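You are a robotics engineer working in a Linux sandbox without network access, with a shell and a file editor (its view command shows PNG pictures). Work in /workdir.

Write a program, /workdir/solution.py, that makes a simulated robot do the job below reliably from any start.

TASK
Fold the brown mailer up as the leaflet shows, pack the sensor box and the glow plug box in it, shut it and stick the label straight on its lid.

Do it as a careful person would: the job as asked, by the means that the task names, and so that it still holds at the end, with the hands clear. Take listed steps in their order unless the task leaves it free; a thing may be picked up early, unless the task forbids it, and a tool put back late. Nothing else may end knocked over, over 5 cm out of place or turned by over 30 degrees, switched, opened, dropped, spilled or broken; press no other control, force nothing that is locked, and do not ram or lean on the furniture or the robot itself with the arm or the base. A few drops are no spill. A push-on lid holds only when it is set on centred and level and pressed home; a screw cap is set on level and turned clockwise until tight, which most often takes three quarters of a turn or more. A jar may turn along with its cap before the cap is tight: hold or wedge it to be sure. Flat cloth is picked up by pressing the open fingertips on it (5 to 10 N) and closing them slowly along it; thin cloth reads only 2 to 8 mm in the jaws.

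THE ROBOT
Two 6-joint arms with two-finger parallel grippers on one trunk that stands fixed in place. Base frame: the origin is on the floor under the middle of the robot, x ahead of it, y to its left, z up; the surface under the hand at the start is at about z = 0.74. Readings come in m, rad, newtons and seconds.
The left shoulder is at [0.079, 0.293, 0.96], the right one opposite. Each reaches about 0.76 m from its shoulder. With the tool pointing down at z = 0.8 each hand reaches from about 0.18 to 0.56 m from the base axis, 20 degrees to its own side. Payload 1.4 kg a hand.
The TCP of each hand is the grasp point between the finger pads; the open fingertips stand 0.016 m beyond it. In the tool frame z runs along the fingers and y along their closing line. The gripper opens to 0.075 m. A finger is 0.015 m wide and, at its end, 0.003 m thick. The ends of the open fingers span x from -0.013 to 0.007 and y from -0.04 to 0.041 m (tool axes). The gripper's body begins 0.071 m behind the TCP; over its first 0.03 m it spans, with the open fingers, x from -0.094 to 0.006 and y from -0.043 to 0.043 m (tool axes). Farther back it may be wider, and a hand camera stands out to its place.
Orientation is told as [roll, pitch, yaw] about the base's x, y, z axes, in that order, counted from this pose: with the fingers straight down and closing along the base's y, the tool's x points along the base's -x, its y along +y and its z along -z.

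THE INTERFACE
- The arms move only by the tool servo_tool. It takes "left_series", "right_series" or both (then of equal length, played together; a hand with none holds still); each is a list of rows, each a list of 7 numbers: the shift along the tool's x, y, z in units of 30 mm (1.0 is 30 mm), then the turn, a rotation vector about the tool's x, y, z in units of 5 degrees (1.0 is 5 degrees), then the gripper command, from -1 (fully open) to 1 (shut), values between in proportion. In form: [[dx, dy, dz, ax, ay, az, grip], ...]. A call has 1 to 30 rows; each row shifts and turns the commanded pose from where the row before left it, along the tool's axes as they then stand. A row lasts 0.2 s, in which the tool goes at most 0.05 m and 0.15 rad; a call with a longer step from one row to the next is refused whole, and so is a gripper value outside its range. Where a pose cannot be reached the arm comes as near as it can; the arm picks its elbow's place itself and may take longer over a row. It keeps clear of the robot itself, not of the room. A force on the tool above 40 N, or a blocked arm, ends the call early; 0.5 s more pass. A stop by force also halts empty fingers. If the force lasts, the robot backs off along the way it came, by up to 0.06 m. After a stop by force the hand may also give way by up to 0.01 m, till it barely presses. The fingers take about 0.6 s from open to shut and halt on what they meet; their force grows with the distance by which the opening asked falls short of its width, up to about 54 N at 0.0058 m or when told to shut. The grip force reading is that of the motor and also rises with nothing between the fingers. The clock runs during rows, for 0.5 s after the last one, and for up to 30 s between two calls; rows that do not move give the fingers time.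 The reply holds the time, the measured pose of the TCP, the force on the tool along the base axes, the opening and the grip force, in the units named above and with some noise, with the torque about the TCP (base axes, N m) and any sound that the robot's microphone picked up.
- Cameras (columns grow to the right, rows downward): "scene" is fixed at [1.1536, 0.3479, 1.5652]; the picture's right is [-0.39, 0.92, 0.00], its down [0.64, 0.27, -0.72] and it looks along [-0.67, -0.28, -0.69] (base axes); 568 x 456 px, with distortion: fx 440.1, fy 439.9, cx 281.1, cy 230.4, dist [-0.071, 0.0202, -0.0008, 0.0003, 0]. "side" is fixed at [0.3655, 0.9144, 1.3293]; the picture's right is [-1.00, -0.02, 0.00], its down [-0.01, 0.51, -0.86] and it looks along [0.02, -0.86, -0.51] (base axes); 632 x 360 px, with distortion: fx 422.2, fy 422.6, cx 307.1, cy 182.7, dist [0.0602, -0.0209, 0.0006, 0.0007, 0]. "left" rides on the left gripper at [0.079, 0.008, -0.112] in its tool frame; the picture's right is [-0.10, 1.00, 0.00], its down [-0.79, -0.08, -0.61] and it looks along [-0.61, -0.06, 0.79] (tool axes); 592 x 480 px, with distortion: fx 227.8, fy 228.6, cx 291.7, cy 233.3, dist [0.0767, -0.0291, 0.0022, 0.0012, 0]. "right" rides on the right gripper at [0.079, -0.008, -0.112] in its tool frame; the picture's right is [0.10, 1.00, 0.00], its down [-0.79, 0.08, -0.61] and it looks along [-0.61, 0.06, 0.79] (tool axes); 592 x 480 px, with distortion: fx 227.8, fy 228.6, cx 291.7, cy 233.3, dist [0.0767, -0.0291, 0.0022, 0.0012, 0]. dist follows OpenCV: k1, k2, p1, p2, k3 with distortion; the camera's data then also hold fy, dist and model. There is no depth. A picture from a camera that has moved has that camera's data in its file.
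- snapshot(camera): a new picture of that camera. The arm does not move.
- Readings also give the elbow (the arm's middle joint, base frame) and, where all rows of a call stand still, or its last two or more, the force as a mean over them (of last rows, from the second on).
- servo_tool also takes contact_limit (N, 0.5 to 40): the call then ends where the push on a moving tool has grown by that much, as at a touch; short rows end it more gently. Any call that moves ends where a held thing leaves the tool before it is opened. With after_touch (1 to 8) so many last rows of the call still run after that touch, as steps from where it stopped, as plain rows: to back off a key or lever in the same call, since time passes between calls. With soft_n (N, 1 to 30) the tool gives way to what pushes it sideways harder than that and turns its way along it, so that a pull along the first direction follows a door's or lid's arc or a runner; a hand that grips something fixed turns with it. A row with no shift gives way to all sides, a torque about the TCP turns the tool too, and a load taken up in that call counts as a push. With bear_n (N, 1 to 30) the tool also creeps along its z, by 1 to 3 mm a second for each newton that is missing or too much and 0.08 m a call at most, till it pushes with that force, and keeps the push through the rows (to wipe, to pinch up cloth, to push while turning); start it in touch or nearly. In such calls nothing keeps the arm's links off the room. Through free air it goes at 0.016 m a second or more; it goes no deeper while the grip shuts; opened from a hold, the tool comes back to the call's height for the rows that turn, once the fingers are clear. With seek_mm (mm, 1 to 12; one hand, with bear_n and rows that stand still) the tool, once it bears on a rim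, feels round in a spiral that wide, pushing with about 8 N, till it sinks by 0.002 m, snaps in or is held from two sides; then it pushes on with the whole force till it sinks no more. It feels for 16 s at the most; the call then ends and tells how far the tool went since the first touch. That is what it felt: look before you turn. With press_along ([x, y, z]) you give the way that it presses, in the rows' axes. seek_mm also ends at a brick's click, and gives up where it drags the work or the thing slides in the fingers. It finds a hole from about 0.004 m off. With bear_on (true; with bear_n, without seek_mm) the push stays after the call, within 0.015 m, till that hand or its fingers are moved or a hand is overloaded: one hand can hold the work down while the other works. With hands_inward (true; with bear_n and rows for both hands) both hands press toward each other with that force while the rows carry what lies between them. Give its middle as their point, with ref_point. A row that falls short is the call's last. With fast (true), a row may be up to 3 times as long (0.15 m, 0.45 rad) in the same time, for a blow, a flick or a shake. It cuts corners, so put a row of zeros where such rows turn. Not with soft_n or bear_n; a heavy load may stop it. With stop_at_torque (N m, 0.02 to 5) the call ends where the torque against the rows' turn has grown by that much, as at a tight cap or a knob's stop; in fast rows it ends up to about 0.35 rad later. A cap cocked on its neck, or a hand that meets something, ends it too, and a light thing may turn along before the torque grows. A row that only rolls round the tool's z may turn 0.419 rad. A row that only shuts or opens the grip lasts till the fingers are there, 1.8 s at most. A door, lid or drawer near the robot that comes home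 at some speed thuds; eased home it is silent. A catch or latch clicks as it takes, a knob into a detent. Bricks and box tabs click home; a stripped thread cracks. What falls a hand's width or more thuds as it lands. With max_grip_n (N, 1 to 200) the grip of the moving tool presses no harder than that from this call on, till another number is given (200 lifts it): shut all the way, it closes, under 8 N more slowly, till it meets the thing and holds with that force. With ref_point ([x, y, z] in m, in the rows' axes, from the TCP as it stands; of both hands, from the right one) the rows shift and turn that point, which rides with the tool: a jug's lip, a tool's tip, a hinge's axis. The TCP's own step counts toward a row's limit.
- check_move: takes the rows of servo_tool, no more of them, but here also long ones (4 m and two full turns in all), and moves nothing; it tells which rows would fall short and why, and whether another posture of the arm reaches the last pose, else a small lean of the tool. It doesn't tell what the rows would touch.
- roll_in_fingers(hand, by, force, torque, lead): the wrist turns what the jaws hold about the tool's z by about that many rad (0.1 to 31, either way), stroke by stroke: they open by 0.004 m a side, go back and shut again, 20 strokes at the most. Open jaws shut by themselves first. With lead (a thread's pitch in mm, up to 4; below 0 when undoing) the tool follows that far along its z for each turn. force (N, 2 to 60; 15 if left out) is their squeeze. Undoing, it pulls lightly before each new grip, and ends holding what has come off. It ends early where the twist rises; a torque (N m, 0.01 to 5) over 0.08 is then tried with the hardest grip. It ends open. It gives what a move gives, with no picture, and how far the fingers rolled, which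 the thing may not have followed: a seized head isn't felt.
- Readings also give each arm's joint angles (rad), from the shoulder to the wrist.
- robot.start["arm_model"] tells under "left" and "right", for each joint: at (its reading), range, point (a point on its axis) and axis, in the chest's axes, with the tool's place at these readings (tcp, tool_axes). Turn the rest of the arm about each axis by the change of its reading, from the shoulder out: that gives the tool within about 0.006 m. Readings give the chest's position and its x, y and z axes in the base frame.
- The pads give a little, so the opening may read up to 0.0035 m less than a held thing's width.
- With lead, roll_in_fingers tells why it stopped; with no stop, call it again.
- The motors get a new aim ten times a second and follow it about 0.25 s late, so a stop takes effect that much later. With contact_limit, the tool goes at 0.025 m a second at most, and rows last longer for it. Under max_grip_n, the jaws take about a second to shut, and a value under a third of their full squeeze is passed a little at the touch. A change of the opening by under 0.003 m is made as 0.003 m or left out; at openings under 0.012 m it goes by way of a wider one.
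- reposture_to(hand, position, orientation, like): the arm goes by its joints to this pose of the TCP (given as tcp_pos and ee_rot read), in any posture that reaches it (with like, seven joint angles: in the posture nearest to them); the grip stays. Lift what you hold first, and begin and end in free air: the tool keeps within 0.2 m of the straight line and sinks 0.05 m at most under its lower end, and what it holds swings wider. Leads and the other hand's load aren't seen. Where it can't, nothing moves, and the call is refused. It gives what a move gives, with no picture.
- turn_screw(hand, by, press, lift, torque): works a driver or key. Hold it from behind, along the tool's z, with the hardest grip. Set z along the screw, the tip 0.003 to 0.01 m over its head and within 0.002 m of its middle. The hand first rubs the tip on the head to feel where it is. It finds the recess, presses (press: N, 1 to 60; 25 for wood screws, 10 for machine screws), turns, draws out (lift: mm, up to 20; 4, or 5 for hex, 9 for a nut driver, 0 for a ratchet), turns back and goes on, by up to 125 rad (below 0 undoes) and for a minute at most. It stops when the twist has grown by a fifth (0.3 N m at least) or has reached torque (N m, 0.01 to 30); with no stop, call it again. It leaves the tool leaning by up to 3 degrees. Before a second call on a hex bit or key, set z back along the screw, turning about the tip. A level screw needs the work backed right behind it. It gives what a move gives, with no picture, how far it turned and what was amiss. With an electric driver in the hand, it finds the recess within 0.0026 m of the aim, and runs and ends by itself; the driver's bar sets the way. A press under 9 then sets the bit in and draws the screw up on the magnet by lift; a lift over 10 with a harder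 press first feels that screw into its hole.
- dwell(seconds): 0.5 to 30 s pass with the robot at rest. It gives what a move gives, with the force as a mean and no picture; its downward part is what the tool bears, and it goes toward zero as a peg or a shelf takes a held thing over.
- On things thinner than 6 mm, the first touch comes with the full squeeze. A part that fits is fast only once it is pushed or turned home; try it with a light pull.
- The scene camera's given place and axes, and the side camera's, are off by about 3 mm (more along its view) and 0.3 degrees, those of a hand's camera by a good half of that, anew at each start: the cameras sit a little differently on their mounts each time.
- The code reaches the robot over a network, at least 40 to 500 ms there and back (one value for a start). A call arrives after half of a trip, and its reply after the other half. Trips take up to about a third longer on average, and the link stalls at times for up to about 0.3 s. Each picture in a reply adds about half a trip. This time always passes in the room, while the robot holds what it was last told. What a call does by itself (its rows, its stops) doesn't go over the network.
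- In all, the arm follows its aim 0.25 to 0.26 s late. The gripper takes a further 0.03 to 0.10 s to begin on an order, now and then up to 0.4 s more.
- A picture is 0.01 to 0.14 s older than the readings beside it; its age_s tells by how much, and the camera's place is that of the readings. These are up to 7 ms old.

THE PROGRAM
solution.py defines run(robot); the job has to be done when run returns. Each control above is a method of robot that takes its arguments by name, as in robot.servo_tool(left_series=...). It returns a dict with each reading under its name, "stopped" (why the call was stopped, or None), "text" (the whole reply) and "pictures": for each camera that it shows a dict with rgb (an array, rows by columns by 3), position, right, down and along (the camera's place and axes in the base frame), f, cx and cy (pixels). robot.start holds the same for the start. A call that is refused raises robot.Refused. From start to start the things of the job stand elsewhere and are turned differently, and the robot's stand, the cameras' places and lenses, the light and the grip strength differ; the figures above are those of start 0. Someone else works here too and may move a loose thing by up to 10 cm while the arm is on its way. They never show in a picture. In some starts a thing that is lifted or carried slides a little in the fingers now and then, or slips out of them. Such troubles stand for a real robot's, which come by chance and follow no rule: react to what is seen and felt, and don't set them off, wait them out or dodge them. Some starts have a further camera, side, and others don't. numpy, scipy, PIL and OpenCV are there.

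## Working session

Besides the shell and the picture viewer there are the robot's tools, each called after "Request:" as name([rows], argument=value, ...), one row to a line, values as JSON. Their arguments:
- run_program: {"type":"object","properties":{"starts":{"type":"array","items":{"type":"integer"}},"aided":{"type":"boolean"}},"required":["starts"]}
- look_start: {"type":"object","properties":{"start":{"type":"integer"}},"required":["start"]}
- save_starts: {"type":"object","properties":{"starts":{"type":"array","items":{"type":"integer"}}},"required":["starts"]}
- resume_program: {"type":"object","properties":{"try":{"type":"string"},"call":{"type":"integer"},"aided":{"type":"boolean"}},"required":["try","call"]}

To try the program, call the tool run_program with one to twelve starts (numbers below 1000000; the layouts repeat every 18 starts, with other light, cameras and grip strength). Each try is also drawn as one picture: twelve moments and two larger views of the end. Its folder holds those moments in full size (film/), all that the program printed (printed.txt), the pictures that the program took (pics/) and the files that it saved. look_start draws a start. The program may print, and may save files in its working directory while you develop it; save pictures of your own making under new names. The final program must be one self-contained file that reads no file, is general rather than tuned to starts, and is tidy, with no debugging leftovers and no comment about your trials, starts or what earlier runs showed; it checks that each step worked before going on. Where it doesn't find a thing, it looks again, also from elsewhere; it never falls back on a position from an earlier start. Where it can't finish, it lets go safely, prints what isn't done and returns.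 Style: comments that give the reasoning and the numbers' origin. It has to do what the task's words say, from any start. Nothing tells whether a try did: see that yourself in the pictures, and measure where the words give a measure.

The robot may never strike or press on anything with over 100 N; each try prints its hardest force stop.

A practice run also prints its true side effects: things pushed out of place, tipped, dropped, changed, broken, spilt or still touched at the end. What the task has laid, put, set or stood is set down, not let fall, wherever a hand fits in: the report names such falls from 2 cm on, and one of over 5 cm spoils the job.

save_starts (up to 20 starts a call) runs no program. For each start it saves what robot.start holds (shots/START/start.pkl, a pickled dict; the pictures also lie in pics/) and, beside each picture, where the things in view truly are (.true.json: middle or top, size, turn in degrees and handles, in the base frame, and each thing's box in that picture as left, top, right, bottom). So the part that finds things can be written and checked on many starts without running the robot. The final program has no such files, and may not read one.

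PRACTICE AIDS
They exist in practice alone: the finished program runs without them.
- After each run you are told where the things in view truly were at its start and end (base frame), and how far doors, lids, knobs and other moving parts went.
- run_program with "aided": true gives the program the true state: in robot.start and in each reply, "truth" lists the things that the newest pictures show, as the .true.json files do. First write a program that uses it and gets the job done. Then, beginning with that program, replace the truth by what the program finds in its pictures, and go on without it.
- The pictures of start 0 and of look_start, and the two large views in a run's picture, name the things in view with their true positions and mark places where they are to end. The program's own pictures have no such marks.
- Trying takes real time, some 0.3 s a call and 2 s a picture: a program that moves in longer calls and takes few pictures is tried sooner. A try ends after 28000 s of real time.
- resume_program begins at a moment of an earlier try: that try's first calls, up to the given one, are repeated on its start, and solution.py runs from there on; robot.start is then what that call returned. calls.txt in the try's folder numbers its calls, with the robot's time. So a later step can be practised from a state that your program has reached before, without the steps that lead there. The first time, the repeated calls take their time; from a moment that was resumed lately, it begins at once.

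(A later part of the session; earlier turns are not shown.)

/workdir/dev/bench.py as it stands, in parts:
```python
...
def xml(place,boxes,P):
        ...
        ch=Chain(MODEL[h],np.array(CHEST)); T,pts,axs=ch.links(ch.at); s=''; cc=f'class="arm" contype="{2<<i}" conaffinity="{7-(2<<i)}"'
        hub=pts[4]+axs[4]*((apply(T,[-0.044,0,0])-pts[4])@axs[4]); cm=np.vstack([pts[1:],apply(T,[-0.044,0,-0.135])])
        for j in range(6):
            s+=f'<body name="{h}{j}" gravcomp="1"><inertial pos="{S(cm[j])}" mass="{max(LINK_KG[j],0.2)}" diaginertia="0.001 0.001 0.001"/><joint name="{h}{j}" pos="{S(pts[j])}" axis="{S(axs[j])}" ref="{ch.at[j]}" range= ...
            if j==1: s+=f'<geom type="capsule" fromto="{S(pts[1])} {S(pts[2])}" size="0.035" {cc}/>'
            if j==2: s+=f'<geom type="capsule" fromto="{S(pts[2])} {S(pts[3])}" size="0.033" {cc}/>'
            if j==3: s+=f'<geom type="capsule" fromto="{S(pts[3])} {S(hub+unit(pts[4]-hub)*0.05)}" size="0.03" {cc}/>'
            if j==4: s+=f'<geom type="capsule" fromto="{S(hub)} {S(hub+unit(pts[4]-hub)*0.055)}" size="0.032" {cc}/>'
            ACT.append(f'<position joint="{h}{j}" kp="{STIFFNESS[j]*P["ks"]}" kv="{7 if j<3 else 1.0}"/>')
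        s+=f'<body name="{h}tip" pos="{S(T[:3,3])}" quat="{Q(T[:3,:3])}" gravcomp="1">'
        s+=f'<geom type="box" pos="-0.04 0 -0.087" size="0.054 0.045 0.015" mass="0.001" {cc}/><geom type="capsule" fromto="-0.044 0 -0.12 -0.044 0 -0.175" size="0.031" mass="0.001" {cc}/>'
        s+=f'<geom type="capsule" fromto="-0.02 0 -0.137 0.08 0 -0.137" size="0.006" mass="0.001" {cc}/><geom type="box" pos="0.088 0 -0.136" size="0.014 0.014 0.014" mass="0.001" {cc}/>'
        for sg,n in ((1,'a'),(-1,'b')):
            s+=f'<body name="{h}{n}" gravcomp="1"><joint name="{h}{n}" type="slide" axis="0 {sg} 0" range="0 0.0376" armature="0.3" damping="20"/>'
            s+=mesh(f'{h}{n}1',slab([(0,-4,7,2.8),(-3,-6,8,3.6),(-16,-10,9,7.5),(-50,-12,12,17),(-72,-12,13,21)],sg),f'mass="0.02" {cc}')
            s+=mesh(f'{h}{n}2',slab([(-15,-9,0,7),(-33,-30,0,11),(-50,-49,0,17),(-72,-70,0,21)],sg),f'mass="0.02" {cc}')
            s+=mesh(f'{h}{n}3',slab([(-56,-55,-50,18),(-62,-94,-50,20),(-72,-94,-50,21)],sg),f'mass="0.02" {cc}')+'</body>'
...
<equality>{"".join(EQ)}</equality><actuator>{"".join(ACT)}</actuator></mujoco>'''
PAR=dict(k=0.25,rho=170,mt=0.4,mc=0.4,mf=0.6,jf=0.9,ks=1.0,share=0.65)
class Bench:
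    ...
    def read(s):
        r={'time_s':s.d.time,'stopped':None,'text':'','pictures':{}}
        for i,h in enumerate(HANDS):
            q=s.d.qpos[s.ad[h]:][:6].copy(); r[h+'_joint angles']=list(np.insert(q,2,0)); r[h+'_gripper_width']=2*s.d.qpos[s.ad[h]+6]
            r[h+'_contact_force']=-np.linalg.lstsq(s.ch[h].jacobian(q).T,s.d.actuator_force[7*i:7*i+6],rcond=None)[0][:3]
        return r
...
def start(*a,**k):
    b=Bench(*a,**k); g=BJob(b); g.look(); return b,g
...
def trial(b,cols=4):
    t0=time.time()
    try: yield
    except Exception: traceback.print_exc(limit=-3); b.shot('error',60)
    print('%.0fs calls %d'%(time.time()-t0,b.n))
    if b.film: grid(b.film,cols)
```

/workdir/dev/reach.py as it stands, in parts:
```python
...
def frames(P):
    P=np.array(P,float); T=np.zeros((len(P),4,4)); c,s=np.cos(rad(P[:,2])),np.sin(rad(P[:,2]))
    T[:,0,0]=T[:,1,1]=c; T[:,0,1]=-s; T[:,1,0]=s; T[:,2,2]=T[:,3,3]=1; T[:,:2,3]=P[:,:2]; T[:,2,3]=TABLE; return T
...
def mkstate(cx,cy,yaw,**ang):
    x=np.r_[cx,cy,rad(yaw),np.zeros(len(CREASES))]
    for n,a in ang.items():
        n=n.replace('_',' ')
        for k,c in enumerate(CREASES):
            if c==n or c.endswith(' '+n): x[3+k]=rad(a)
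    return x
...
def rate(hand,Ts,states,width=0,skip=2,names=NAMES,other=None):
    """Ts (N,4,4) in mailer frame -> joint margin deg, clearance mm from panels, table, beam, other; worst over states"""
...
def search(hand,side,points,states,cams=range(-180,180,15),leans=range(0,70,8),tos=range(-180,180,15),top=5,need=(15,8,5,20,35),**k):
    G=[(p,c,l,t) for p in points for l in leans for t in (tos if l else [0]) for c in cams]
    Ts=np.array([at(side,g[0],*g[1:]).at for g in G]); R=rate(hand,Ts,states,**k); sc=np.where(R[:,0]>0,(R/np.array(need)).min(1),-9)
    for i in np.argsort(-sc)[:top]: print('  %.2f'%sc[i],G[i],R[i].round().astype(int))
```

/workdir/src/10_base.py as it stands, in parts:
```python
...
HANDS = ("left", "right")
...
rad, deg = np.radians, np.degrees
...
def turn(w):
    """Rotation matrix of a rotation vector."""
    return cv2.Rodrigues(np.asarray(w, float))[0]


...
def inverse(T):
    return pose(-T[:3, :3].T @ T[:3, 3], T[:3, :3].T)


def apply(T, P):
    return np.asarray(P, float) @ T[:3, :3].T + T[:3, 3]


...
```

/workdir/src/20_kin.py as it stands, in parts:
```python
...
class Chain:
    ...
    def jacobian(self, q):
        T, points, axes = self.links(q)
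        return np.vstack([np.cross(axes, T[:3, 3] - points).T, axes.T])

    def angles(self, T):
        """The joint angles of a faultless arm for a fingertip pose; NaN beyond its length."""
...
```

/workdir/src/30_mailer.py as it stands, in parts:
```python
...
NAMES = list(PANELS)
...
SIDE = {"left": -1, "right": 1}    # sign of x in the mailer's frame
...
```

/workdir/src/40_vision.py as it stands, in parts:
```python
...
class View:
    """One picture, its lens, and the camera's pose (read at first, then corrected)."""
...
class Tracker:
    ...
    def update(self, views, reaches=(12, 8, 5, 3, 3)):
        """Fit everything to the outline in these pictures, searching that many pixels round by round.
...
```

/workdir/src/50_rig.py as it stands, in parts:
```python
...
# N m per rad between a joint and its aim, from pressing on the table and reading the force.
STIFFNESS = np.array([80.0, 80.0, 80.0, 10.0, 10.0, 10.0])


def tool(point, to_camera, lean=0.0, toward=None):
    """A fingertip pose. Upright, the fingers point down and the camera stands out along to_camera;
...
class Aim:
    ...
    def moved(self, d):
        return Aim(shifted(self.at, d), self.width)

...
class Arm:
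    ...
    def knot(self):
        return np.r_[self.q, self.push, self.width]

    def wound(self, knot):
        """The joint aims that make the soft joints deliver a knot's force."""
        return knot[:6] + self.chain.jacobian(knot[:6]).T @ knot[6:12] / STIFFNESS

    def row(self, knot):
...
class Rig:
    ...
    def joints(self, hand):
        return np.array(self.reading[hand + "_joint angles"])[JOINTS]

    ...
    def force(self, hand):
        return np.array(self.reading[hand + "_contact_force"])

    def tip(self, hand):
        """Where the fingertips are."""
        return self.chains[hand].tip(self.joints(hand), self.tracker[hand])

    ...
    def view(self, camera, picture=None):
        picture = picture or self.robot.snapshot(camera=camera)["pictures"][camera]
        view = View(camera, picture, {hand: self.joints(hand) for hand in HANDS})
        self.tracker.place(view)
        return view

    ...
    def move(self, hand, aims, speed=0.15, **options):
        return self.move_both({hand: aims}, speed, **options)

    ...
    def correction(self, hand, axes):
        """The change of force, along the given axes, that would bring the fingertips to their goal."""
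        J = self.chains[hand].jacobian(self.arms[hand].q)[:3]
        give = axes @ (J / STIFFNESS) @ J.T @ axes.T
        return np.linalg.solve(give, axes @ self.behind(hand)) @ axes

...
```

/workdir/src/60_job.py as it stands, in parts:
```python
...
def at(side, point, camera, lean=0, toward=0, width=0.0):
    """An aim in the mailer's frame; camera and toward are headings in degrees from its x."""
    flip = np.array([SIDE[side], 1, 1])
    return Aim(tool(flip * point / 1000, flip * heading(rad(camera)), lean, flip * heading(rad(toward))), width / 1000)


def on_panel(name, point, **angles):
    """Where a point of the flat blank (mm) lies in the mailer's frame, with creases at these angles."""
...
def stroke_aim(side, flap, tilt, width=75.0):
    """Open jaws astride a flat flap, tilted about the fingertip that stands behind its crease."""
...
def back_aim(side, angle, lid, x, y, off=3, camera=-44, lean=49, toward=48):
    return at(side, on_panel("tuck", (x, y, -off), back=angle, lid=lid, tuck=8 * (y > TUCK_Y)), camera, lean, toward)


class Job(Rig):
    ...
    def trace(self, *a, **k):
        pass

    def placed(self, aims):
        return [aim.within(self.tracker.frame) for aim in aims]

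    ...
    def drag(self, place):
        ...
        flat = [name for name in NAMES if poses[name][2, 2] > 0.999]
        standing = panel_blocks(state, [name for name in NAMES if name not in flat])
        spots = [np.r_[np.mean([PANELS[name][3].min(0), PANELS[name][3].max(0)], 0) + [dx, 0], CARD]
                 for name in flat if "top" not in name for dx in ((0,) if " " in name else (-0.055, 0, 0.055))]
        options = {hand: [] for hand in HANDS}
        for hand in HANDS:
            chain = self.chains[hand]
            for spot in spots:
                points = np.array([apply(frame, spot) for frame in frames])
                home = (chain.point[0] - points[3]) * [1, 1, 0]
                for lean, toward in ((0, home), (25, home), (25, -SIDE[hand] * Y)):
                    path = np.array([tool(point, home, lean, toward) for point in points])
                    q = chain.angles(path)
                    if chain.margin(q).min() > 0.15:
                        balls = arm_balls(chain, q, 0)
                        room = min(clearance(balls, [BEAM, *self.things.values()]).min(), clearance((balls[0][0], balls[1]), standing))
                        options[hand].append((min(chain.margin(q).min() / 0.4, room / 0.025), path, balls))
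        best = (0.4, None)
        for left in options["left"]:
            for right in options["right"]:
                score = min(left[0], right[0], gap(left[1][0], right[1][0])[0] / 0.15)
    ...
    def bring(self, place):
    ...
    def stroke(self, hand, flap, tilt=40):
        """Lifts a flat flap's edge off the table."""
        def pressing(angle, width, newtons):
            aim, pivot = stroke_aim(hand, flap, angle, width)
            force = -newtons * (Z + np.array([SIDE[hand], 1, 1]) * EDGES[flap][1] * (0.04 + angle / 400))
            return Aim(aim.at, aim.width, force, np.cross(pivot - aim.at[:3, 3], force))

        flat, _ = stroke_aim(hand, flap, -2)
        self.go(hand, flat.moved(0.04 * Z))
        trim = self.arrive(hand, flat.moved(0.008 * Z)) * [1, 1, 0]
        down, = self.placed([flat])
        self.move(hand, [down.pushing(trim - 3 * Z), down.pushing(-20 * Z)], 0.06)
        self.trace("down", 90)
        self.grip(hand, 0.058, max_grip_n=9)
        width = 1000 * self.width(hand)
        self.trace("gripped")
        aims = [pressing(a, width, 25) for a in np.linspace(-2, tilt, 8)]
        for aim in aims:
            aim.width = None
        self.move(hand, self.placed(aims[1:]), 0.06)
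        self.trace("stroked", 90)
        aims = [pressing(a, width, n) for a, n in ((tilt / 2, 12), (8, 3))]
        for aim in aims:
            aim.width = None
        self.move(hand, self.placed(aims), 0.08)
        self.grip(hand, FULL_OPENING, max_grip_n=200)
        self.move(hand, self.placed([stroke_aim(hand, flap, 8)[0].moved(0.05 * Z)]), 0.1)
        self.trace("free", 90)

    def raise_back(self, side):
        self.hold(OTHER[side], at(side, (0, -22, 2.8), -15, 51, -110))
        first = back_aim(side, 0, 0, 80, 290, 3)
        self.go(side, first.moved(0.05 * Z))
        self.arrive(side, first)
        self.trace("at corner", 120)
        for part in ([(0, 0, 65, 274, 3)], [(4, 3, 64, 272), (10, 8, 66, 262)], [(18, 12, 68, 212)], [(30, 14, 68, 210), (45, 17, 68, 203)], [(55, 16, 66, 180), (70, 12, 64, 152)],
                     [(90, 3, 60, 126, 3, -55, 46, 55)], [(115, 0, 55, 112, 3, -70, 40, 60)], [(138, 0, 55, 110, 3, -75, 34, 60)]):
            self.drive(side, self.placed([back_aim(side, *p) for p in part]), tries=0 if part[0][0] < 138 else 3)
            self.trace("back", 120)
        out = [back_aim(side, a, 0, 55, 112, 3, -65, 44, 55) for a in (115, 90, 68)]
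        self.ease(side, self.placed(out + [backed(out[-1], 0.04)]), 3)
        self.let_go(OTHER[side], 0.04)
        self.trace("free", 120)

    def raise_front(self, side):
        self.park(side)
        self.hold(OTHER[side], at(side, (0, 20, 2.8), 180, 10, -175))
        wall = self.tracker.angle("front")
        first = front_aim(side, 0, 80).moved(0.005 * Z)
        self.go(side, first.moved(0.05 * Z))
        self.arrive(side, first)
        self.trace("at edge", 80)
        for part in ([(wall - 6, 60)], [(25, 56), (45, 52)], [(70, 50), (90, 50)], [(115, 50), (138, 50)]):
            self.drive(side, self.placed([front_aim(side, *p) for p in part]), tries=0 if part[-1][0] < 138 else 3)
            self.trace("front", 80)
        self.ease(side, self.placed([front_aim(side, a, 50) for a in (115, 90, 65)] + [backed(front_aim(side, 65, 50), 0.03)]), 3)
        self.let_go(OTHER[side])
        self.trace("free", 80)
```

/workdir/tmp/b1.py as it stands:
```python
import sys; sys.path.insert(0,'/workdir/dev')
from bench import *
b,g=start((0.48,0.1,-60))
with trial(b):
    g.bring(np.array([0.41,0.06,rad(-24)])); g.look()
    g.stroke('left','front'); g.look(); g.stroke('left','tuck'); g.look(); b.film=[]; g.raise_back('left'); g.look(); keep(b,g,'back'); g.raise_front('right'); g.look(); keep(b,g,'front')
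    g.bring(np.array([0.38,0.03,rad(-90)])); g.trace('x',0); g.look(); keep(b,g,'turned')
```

```bash
cd /workdir; python3 - <<'EOF'
s=open('src/50_rig.py').read()
s=s.replace('''        return knot[:6] + self.chain.jacobian(knot[:6]).T @ knot[6:12] / STIFFNESS
''','''        return knot[:6] + self.chain.jacobian(knot[:6]).T @ knot[6:12] * (1 / STIFFNESS + FLEX)

    def bend(self):
        """How much farther the motors have turned than the links, under the present force."""
        return self.chain.jacobian(self.q).T @ self.push * FLEX
''')
s=s.replace('''STIFFNESS = np.array([80.0, 80.0, 80.0, 10.0, 10.0, 10.0])
''','''STIFFNESS = np.array([80.0, 80.0, 80.0, 10.0, 10.0, 10.0])
# Rad per N m between a motor and its link: pressed on the table, the tips read 3 to 8 mm too low.
FLEX = np.array([0.0005, 0.0007, 0.0005, 0.008, 0.010, 0.010])
''')
s=s.replace("return self.chains[hand].tip(self.joints(hand), self.tracker[hand])","return self.chains[hand].tip(self.joints(hand) - self.arms[hand].bend(), self.tracker[hand])")
s=s.replace("give = axes @ (J / STIFFNESS) @ J.T @ axes.T","give = axes @ (J * (1 / STIFFNESS + FLEX)) @ J.T @ axes.T")
s=s.replace("view = View(camera, picture, {hand: self.joints(hand) for hand in HANDS})","view = View(camera, picture, {hand: self.joints(hand) for hand in HANDS})")
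open('src/50_rig.py','w').write(s)
s=open('src/60_job.py').read()
s=s.replace('''[(55, 16, 66, 180), (70, 12, 64, 152)],
                     [(90, 3, 60, 126, 3, -55, 46, 55)], [(115, 0, 55, 112, 3, -70, 40, 60)], [(138, 0, 55, 110, 3, -75, 34, 60)]):''','''[(55, 16, 66, 180, 3, -55, 52, 56), (70, 12, 64, 152, 3, -70, 52, 65)],
                     [(90, 3, 60, 126, 3, -75, 46, 68)], [(115, 0, 50, 112, 3, -70, 38, 70)], [(140, 0, 45, 110, 3, -60, 32, 70)]):''')
s=s.replace("tries=0 if part[0][0] < 138 else 3","tries=0 if part[0][0] < 138 else 3")
s=s.replace("out = [back_aim(side, a, 0, 55, 112, 3, -65, 44, 55) for a in (115, 90, 68)]","out = [back_aim(side, a, 0, 50, 112, 3, -80, lean, 70) for a, lean in ((115, 38), (90, 46), (70, 52))]")
s=s.replace("(115, 50), (138, 50)]","(115, 50), (140, 50)]")
a=s.index('        aims = [pressing(a, width, n) for a, n'); b=s.index('        self.trace("free", 90)')
s=s[:a]+'''        self.move(hand, self.placed([pressing(tilt, 75, 10)]), max_grip_n=200)
        self.move(hand, self.placed([stroke_aim(hand, flap, a)[0].moved(z * Z) for a, z in ((tilt, 0.008), (tilt / 2, 0.04))]), 0.1)
'''+s[b:]
a=s.index('                points = np.array([apply(frame, spot)'); b=s.index('                    q = chain.angles(path)')
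s=s[:a]+'''                point = apply(frames[3], spot)
                home = (chain.point[0] - point) * [1, 1, 0]
                for camera, lean, toward in [(camera, *way) for camera in (0, 60, -60)
                                             for way in ((0, home), (25, home), (25, -SIDE[hand] * Y))]:
                    path = frames @ inverse(frames[3]) @ tool(point, turn(Z * rad(camera)) @ home, lean, toward)
'''+s[b:]
open('src/60_job.py','w').write(s)
EOF
sed -i 's/jf=0.9,ks=1.0/jf=0.9,ks=1.0/; s/kp="{STIFFNESS\[j\]\*P\["ks"\]}"/kp="{P["ks"]\/(1\/STIFFNESS[j]+FLEX[j])}"/' dev/bench.py
python3 - <<'EOF'
s=open('/workdir/dev/bench.py').read()
s=s.replace("q=s.d.qpos[s.ad[h]:][:6].copy(); r[h+'_joint angles']","q=s.d.qpos[s.ad[h]:][:6].copy(); q=q+(s.d.ctrl[7*i:7*i+6]-q)*FLEX/(1/STIFFNESS+FLEX); r[h+'_joint angles']")
open('/workdir/dev/bench.py','w').write(s)
EOF
python3 tmp/b1.py 2>&1 | cut -c1-200 | grep -v '^down\|^gripped' | tail -16
```

```text
back      t=70 (415,63,-26) up -0 tilt 0 front=13 tuck=17 | floor/Ra:16 floor/Rb:9 front/Rtip:0 Rtip/R_front_ear:0 tuck/Lb:1 | hits front/righttip:0 righttip/right_front_ear:0
back      t=75 (415,63,-26) up -0 tilt 0 front=13 back=9 lid=9 tuck=21 | floor/Ra:16 floor/Rb:9 front/Rtip:0 tuck/Lb:1 | hits front/righttip:0 righttip/right_front_ear:0
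back      t=78 (415,63,-26) up -0 tilt 0 front=13 back=18 lid=16 tuck=16 | floor/Ra:16 floor/Rb:9 front/Rtip:0 lid/Lb:2 tuck/Lb:0 | hits front/righttip:0 righttip/right_front_ear:0
back      t=84 (415,62,-26) up -0 tilt 0 front=13 back=44 lid=21 tuck=16 | floor/Ra:16 floor/Rb:9 front/Rtip:0 L_wing/Lb:1 | hits front/righttip:0
back      t=90 (415,62,-26) up -0 tilt 0 front=13 back=68 lid=20 tuck=16 | floor/Ra:17 floor/Rb:9 lid/La:2 lid/Lb:1 | hits front/righttip:0
back      t=93 (415,62,-26) up -0 tilt 0 front=13 back=89 lid=12 tuck=16 | floor/Ra:17 floor/Rb:9 lid/La:2 lid/Lb:2 
back      t=95 (415,62,-25) up -0 tilt 0 front=13 back=116 lid=4 tuck=16 | floor/Ra:17 floor/Rb:9 back/La:2 back/Lb:2 lid/La:1 lid/Lb:1 | hits front/righttip:0
back      t=101 (415,61,-25) up -0 tilt 0 front=13 back=138 lid=-7 tuck=16 RW=-10 | floor/Ra:17 floor/Rb:9 back/La:5 back/Lb:6 Rtip/R_wing:2 | hits righttip/right_wing:2
free      t=106 (415,61,-25) up -0 tilt 0 front=15 back=77 lid=3 tuck=16 |  | hits front/righttip:0 righttip/right_wing:2 righttip/right_front_ear:0
at edge   t=125 (415,61,-25) up -0 tilt 0 front=15 back=77 lid=3 tuck=16 | floor/La:14 floor/Lb:14 
front     t=127 (415,61,-25) up -0 tilt 0 front=15 back=77 lid=3 tuck=16 | floor/La:15 floor/Lb:14 
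front     t=129 (415,62,-25) up -0 tilt 0 front=40 back=77 lid=3 tuck=16 | floor/La:15 floor/Lb:14 front/Ra:4 
front     t=133 (416,62,-25) up -0 tilt 0 front=83 back=77 lid=3 tuck=16 | floor/La:15 floor/Lb:14 front/Ra:1 front/Rb:6 
front     t=139 (424,70,-20) up -0 tilt 0 front=122 back=77 lid=3 tuck=16 | floor/La:15 floor/Lb:13 front/Ra:5 front/Rb:3 
free      t=144 (423,70,-19) up -0 tilt 0 front=68 back=77 lid=3 tuck=16 |  
24s calls 102
```

```bash
cd /workdir; cat > tmp/b2.py <<'EOF'
import sys; sys.path.insert(0,'/workdir/dev')
from bench import *
b,g=start((0.415,0.06,-22),{'front':75,'back':75,'tuck':18})
with trial(b): g.bring(np.array([0.38,0.03,rad(-90)]))
EOF
python3 tmp/b2.py 2>&1 | tail -8 | cut -c1-200
```

```text
dragged   t=18 (367,25,-50) up -0 tilt 0 front=65 back=74 tuck=18 RFE=-15 | table/Rb:8 floor/La:7 floor/Lb:9 R_front_ear/Ra:5 | hits righttip/right_front_ear:5
dragged   t=33 (388,31,-75) up -0 tilt 0 front=74 back=74 tuck=18 RFE=-5 | floor/La:8 floor/Lb:7 R_outer/Ra:9 R_outer/Rb:4 | hits front/righttip:2 lefttip/left_wing:1
dragged   t=48 (384,29,-87) up -0 tilt 0 front=75 back=74 tuck=18 | L_inner/La:5 L_inner/Lb:8 R_inner/Ra:9 R_inner/Rb:5 
11s calls 22
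```

```bash
cd /workdir; cat > tmp/r1.py <<'EOF'
import sys; sys.path.insert(0,'/workdir/dev')
from reach import *
PL=((0.38,0.03,-90),(0.36,0.08,-86),(0.39,0.0,-94))
print('holder')
S=[mkstate(*p,front=f,back=f,tuck=18,ear=76,left_outer=90,left_top=90,left_inner=90,right_outer=95,right_top=t,right_inner=t) for p in PL for f,t in ((75,30),(90,50))]+[mkstate(*PL[0],front=75,back=75,right_front_ear=140,right_back_ear=140)]
for x in (-5,-20): search('left','right',[(x,0,2.8)],S,leans=range(20,60,5),tos=range(120,241,15),top=2,skip=3,names=NAMES[1:])
H=at('right',(-10,0,2.8),180,38,180)
for wall,sg in (('front',-1),('back',1)):
    print(wall)
    for a in (0,45,90,140):
        w=76+12*np.cos(rad(a)); k={'front':76,'back':76,'right_front_ear':76,'tuck':18,'right_inner':15}; k.update({wall:w,f'right_{wall}_ear':a})
        S=[mkstate(*p,**k) for p in PL]; p=tuple(int(v) for v in on_panel(f'right {wall} ear',(128,sg*88,-5),ear=a,**{wall:w}))
        print(a,[rate('right',at('right',p,*o).at[None],S,skip=2,other=H).round()[0].astype(int) for o in ((0,45,-15),(-135,50,-10),(-90,50,0),(-45,45,-20))])
        search('right','right',[p],S,leans=range(16,70,8),tos=range(-90,91,15),top=2,skip=2,other=H,need=(20,6,10,30,40))
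EOF
python3 tmp/r1.py
```

```text
holder
  -0.28 ((-5, 0, 2.8), -90, 35, 240) [ 34  -2  30  34 999]
  -0.57 ((-5, 0, 2.8), -105, 35, 240) [ 36  -5  31  37 999]
  -0.69 ((-20, 0, 2.8), -90, 35, 240) [ 32  -5  30  33 999]
  -0.78 ((-20, 0, 2.8), -105, 30, 240) [ 39  -6  31  41 999]
front
0 [array([21,  5, 47, 80, 91]), array([ 30,   2,  17,  61, 126]), array([ 39,   4,  44,  45, 127]), array([24,  6, 47, 43, 94])]
  1.28 ((128, -61, 35), 0, 32, -60) [26  9 51 53 55]
  1.21 ((128, -61, 35), 0, 32, -45) [24  8 51 60 61]
45 [array([ 28,  10,  49, 105,  79]), array([ 36,   1,  19,  84, 113]), array([ 39,  11,  46,  72, 114]), array([31, 11, 49, 70, 86])]
  1.87 ((121, -35, 37), -120, 40, -15) [ 37  11  49  66 111]
  1.82 ((121, -35, 37), -105, 40, -15) [ 39  11  50  55 109]
90 [array([ 32,   9,  55, 114,  58]), array([39,  9, 25, 94, 87]), array([40,  8, 52, 82, 88]), array([35, 14, 55, 82, 67])]
  2.14 ((96, -25, 43), -135, 40, 0) [ 47  15  38 120  86]
  2.14 ((96, -25, 43), -120, 40, 0) [ 50  14  47 104  86]
140 [array([32, 10, 56, 97, 33]), array([36, 13, 26, 80, 67]), array([42, 17, 53, 65, 65]), array([35,  9, 56, 66, 41])]
  1.69 ((65, -40, 44), -120, 56, 0) [36 13 18 82 67]
  1.68 ((65, -40, 44), -105, 56, 0) [36 14 32 69 67]
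back
0 [array([ 51, -10,  47, 200,  78]), array([ 40,   3,  17, 175, 125]), array([ 39,   4,  44, 167, 126]), array([ 53, -11,  47, 165, 102])]
  1.24 ((128, 61, 35), -90, 56, 15) [ 31   7  23 198 127]
  1.23 ((128, 61, 35), -75, 56, 15) [ 31   7  39 197 128]
45 [array([ 45,   3,  49, 174,  72]), array([ 41,   7,  19, 150, 112]), array([ 39,   8,  46, 142, 113]), array([ 48, -11,  49, 140,  91])]
  1.93 ((121, 35, 37), -105, 48, 0) [ 41  12  38 147 113]
  1.89 ((121, 35, 37), -120, 48, 0) [ 41  11  26 157 112]
90 [array([ 44,  13,  55, 163,  52]), array([ 42,   9,  25, 141,  87]), array([ 40, -15,  52, 132,  88]), array([ 47,  -7,  55, 131,  70])]
  2.17 ((96, 25, 43), -135, 48, -15) [ 45  16  32 131  87]
  2.09 ((96, 25, 43), -135, 40, -30) [ 43  13  55 112  84]
140 [array([ 51,  19,  56, 176,  27]), array([ 41,  -5,  26, 153,  66]), array([ 41, -15,  53, 145,  66]), array([ 54,   3,  56, 146,  46])]
  1.61 ((65, 40, 44), -135, 56, -30) [ 36  12  32 106  64]
  1.57 ((65, 40, 44), -60, 64, -30) [ 35  15  18 119  63]
```

```bash
cd /workdir && ls -la . src dev tmp | head -120 && wc -l src/*.py dev/*.py
```

```text
.:
total 96
drwxr-xr-x  9 agent agent  4096 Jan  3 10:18 .
drwxr-xr-x 22 root  root   4096 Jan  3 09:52 ..
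drwxr-xr-x  2 agent agent  4096 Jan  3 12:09 dev
drwxr-xr-x  2 agent agent  4096 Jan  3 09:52 pics
drwxr-xr-x 26 agent agent  4096 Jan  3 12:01 runs
drwxr-xr-x 20 agent agent  4096 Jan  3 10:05 shots
-rw-r--r--  1 agent agent 60660 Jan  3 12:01 solution.py
drwxr-xr-x  2 agent agent  4096 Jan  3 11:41 src
drwxr-xr-x  3 agent agent  4096 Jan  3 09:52 start0
drwxr-xr-x  2 agent agent  4096 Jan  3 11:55 tmp

dev:
total 120
drwxr-xr-x 2 agent agent  4096 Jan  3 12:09 .
drwxr-xr-x 9 agent agent  4096 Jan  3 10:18 ..
-rw-r--r-- 1 agent agent  3138 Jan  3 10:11 base0.py
-rw-r--r-- 1 agent agent 14842 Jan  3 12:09 bench.py
-rw-r--r-- 1 agent agent   603 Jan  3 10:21 build.py
-rw-r--r-- 1 agent agent  1247 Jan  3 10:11 e1.py
-rw-r--r-- 1 agent agent  1762 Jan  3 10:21 e2.py
-rw-r--r-- 1 agent agent  1220 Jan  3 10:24 e3.py
-rw-r--r-- 1 agent agent  1323 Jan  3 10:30 e4.py
-rw-r--r-- 1 agent agent  1541 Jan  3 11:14 e5.py
-rw-r--r-- 1 agent agent  1291 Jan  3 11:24 e6.py
-rw-r--r-- 1 agent agent   401 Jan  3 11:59 e7.py
-rw-r--r-- 1 agent agent  3486 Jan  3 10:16 fit0.py
-rw-r--r-- 1 agent agent  6606 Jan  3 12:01 harness.py
-rw-r--r-- 1 agent agent  1665 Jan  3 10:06 kin.py
-rw-r--r-- 1 agent agent  1524 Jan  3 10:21 lib.py
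-rw-r--r-- 1 agent agent   628 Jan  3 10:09 mont.py
-rw-r--r-- 1 agent agent  1756 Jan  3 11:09 off.py
-rw-r--r-- 1 agent agent 10630 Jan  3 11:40 old_rig.txt
-rw-r--r-- 1 agent agent  3590 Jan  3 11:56 reach.py
-rw-r--r-- 1 agent agent  4350 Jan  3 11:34 search.py
-rw-r--r-- 1 agent agent  1088 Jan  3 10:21 show.py
-rw-r--r-- 1 agent agent   803 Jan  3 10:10 vis0.py

src:
total 76
drwxr-xr-x 2 agent agent  4096 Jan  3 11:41 .
drwxr-xr-x 9 agent agent  4096 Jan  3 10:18 ..
-rw-r--r-- 1 agent agent  2033 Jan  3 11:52 10_base.py
-rw-r--r-- 1 agent agent  5488 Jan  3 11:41 20_kin.py
-rw-r--r-- 1 agent agent  2730 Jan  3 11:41 25_shape.py
-rw-r--r-- 1 agent agent  4250 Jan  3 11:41 30_mailer.py
-rw-r--r-- 1 agent agent 15372 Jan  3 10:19 40_vision.py
-rw-r--r-- 1 agent agent 13122 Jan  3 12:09 50_rig.py
-rw-r--r-- 1 agent agent 11084 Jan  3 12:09 60_job.py

tmp:
total 10728
drwxr-xr-x 2 agent agent    4096 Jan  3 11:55 .
drwxr-xr-x 9 agent agent    4096 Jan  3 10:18 ..
-rw-r--r-- 1 agent agent   77249 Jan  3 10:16 004_start16.pkl
-rw-r--r-- 1 agent agent   77249 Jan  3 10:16 004_start4.pkl
-rw-r--r-- 1 agent agent  430945 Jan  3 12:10 a.png
-rw-r--r-- 1 agent agent     535 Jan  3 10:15 an1.py
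-rw-r--r-- 1 agent agent    1231 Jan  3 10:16 an2.py
-rw-r--r-- 1 agent agent    2201 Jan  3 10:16 an3.py
-rw-r--r-- 1 agent agent    1272 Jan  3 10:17 an4.py
-rw-r--r-- 1 agent agent     489 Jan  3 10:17 an5.py
-rw-r--r-- 1 agent agent 1417105 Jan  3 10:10 avg.png
-rw-r--r-- 1 agent agent    1336 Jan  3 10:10 avg.py
-rw-r--r-- 1 agent agent  630118 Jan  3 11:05 b.png
-rw-r--r-- 1 agent agent     439 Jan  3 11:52 b1.py
-rw-r--r-- 1 agent agent     182 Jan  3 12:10 b2.py
-rw-r--r-- 1 agent agent  469458 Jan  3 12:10 bench_back.pkl
-rw-r--r-- 1 agent agent  469458 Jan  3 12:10 bench_front.pkl
-rw-r--r-- 1 agent agent  469458 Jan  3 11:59 bench_turned.pkl
-rw-r--r-- 1 agent agent     272 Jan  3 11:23 g1.py
-rw-r--r-- 1 agent agent     995 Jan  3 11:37 lay.py
-rw-r--r-- 1 agent agent 3337586 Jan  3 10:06 m0.png
-rw-r--r-- 1 agent agent 3502489 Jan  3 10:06 m1.png
-rw-r--r-- 1 agent agent     863 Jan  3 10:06 mont.py
-rw-r--r-- 1 agent agent    1183 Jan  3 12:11 r1.py
-rw-r--r-- 1 agent agent    1581 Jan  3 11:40 s1.py
-rw-r--r-- 1 agent agent     787 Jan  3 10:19 t1.py
-rw-r--r-- 1 agent agent     850 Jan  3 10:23 t2.py
-rw-r--r-- 1 agent agent     669 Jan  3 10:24 t3.py
-rw-r--r-- 1 agent agent     526 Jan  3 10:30 t4.py
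-rw-r--r-- 1 agent agent    1748 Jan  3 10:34 t5.py
-rw-r--r-- 1 agent agent     654 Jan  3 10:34 t6.py
-rw-r--r-- 1 agent agent    1000 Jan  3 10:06 truth.py
    85 src/10_base.py
   101 src/20_kin.py
    58 src/25_shape.py
    90 src/30_mailer.py
   308 src/40_vision.py
   251 src/50_rig.py
   217 src/60_job.py
    57 dev/base0.py
   176 dev/bench.py
    11 dev/build.py
    23 dev/e1.py
    27 dev/e2.py
    17 dev/e3.py
    32 dev/e4.py
    26 dev/e5.py
    19 dev/e6.py
     6 dev/e7.py
    56 dev/fit0.py
   101 dev/harness.py
    36 dev/kin.py
    25 dev/lib.py
    10 dev/mont.py
    38 dev/off.py
    49 dev/reach.py
    60 dev/search.py
    15 dev/show.py
    15 dev/vis0.py
  1909 total
```

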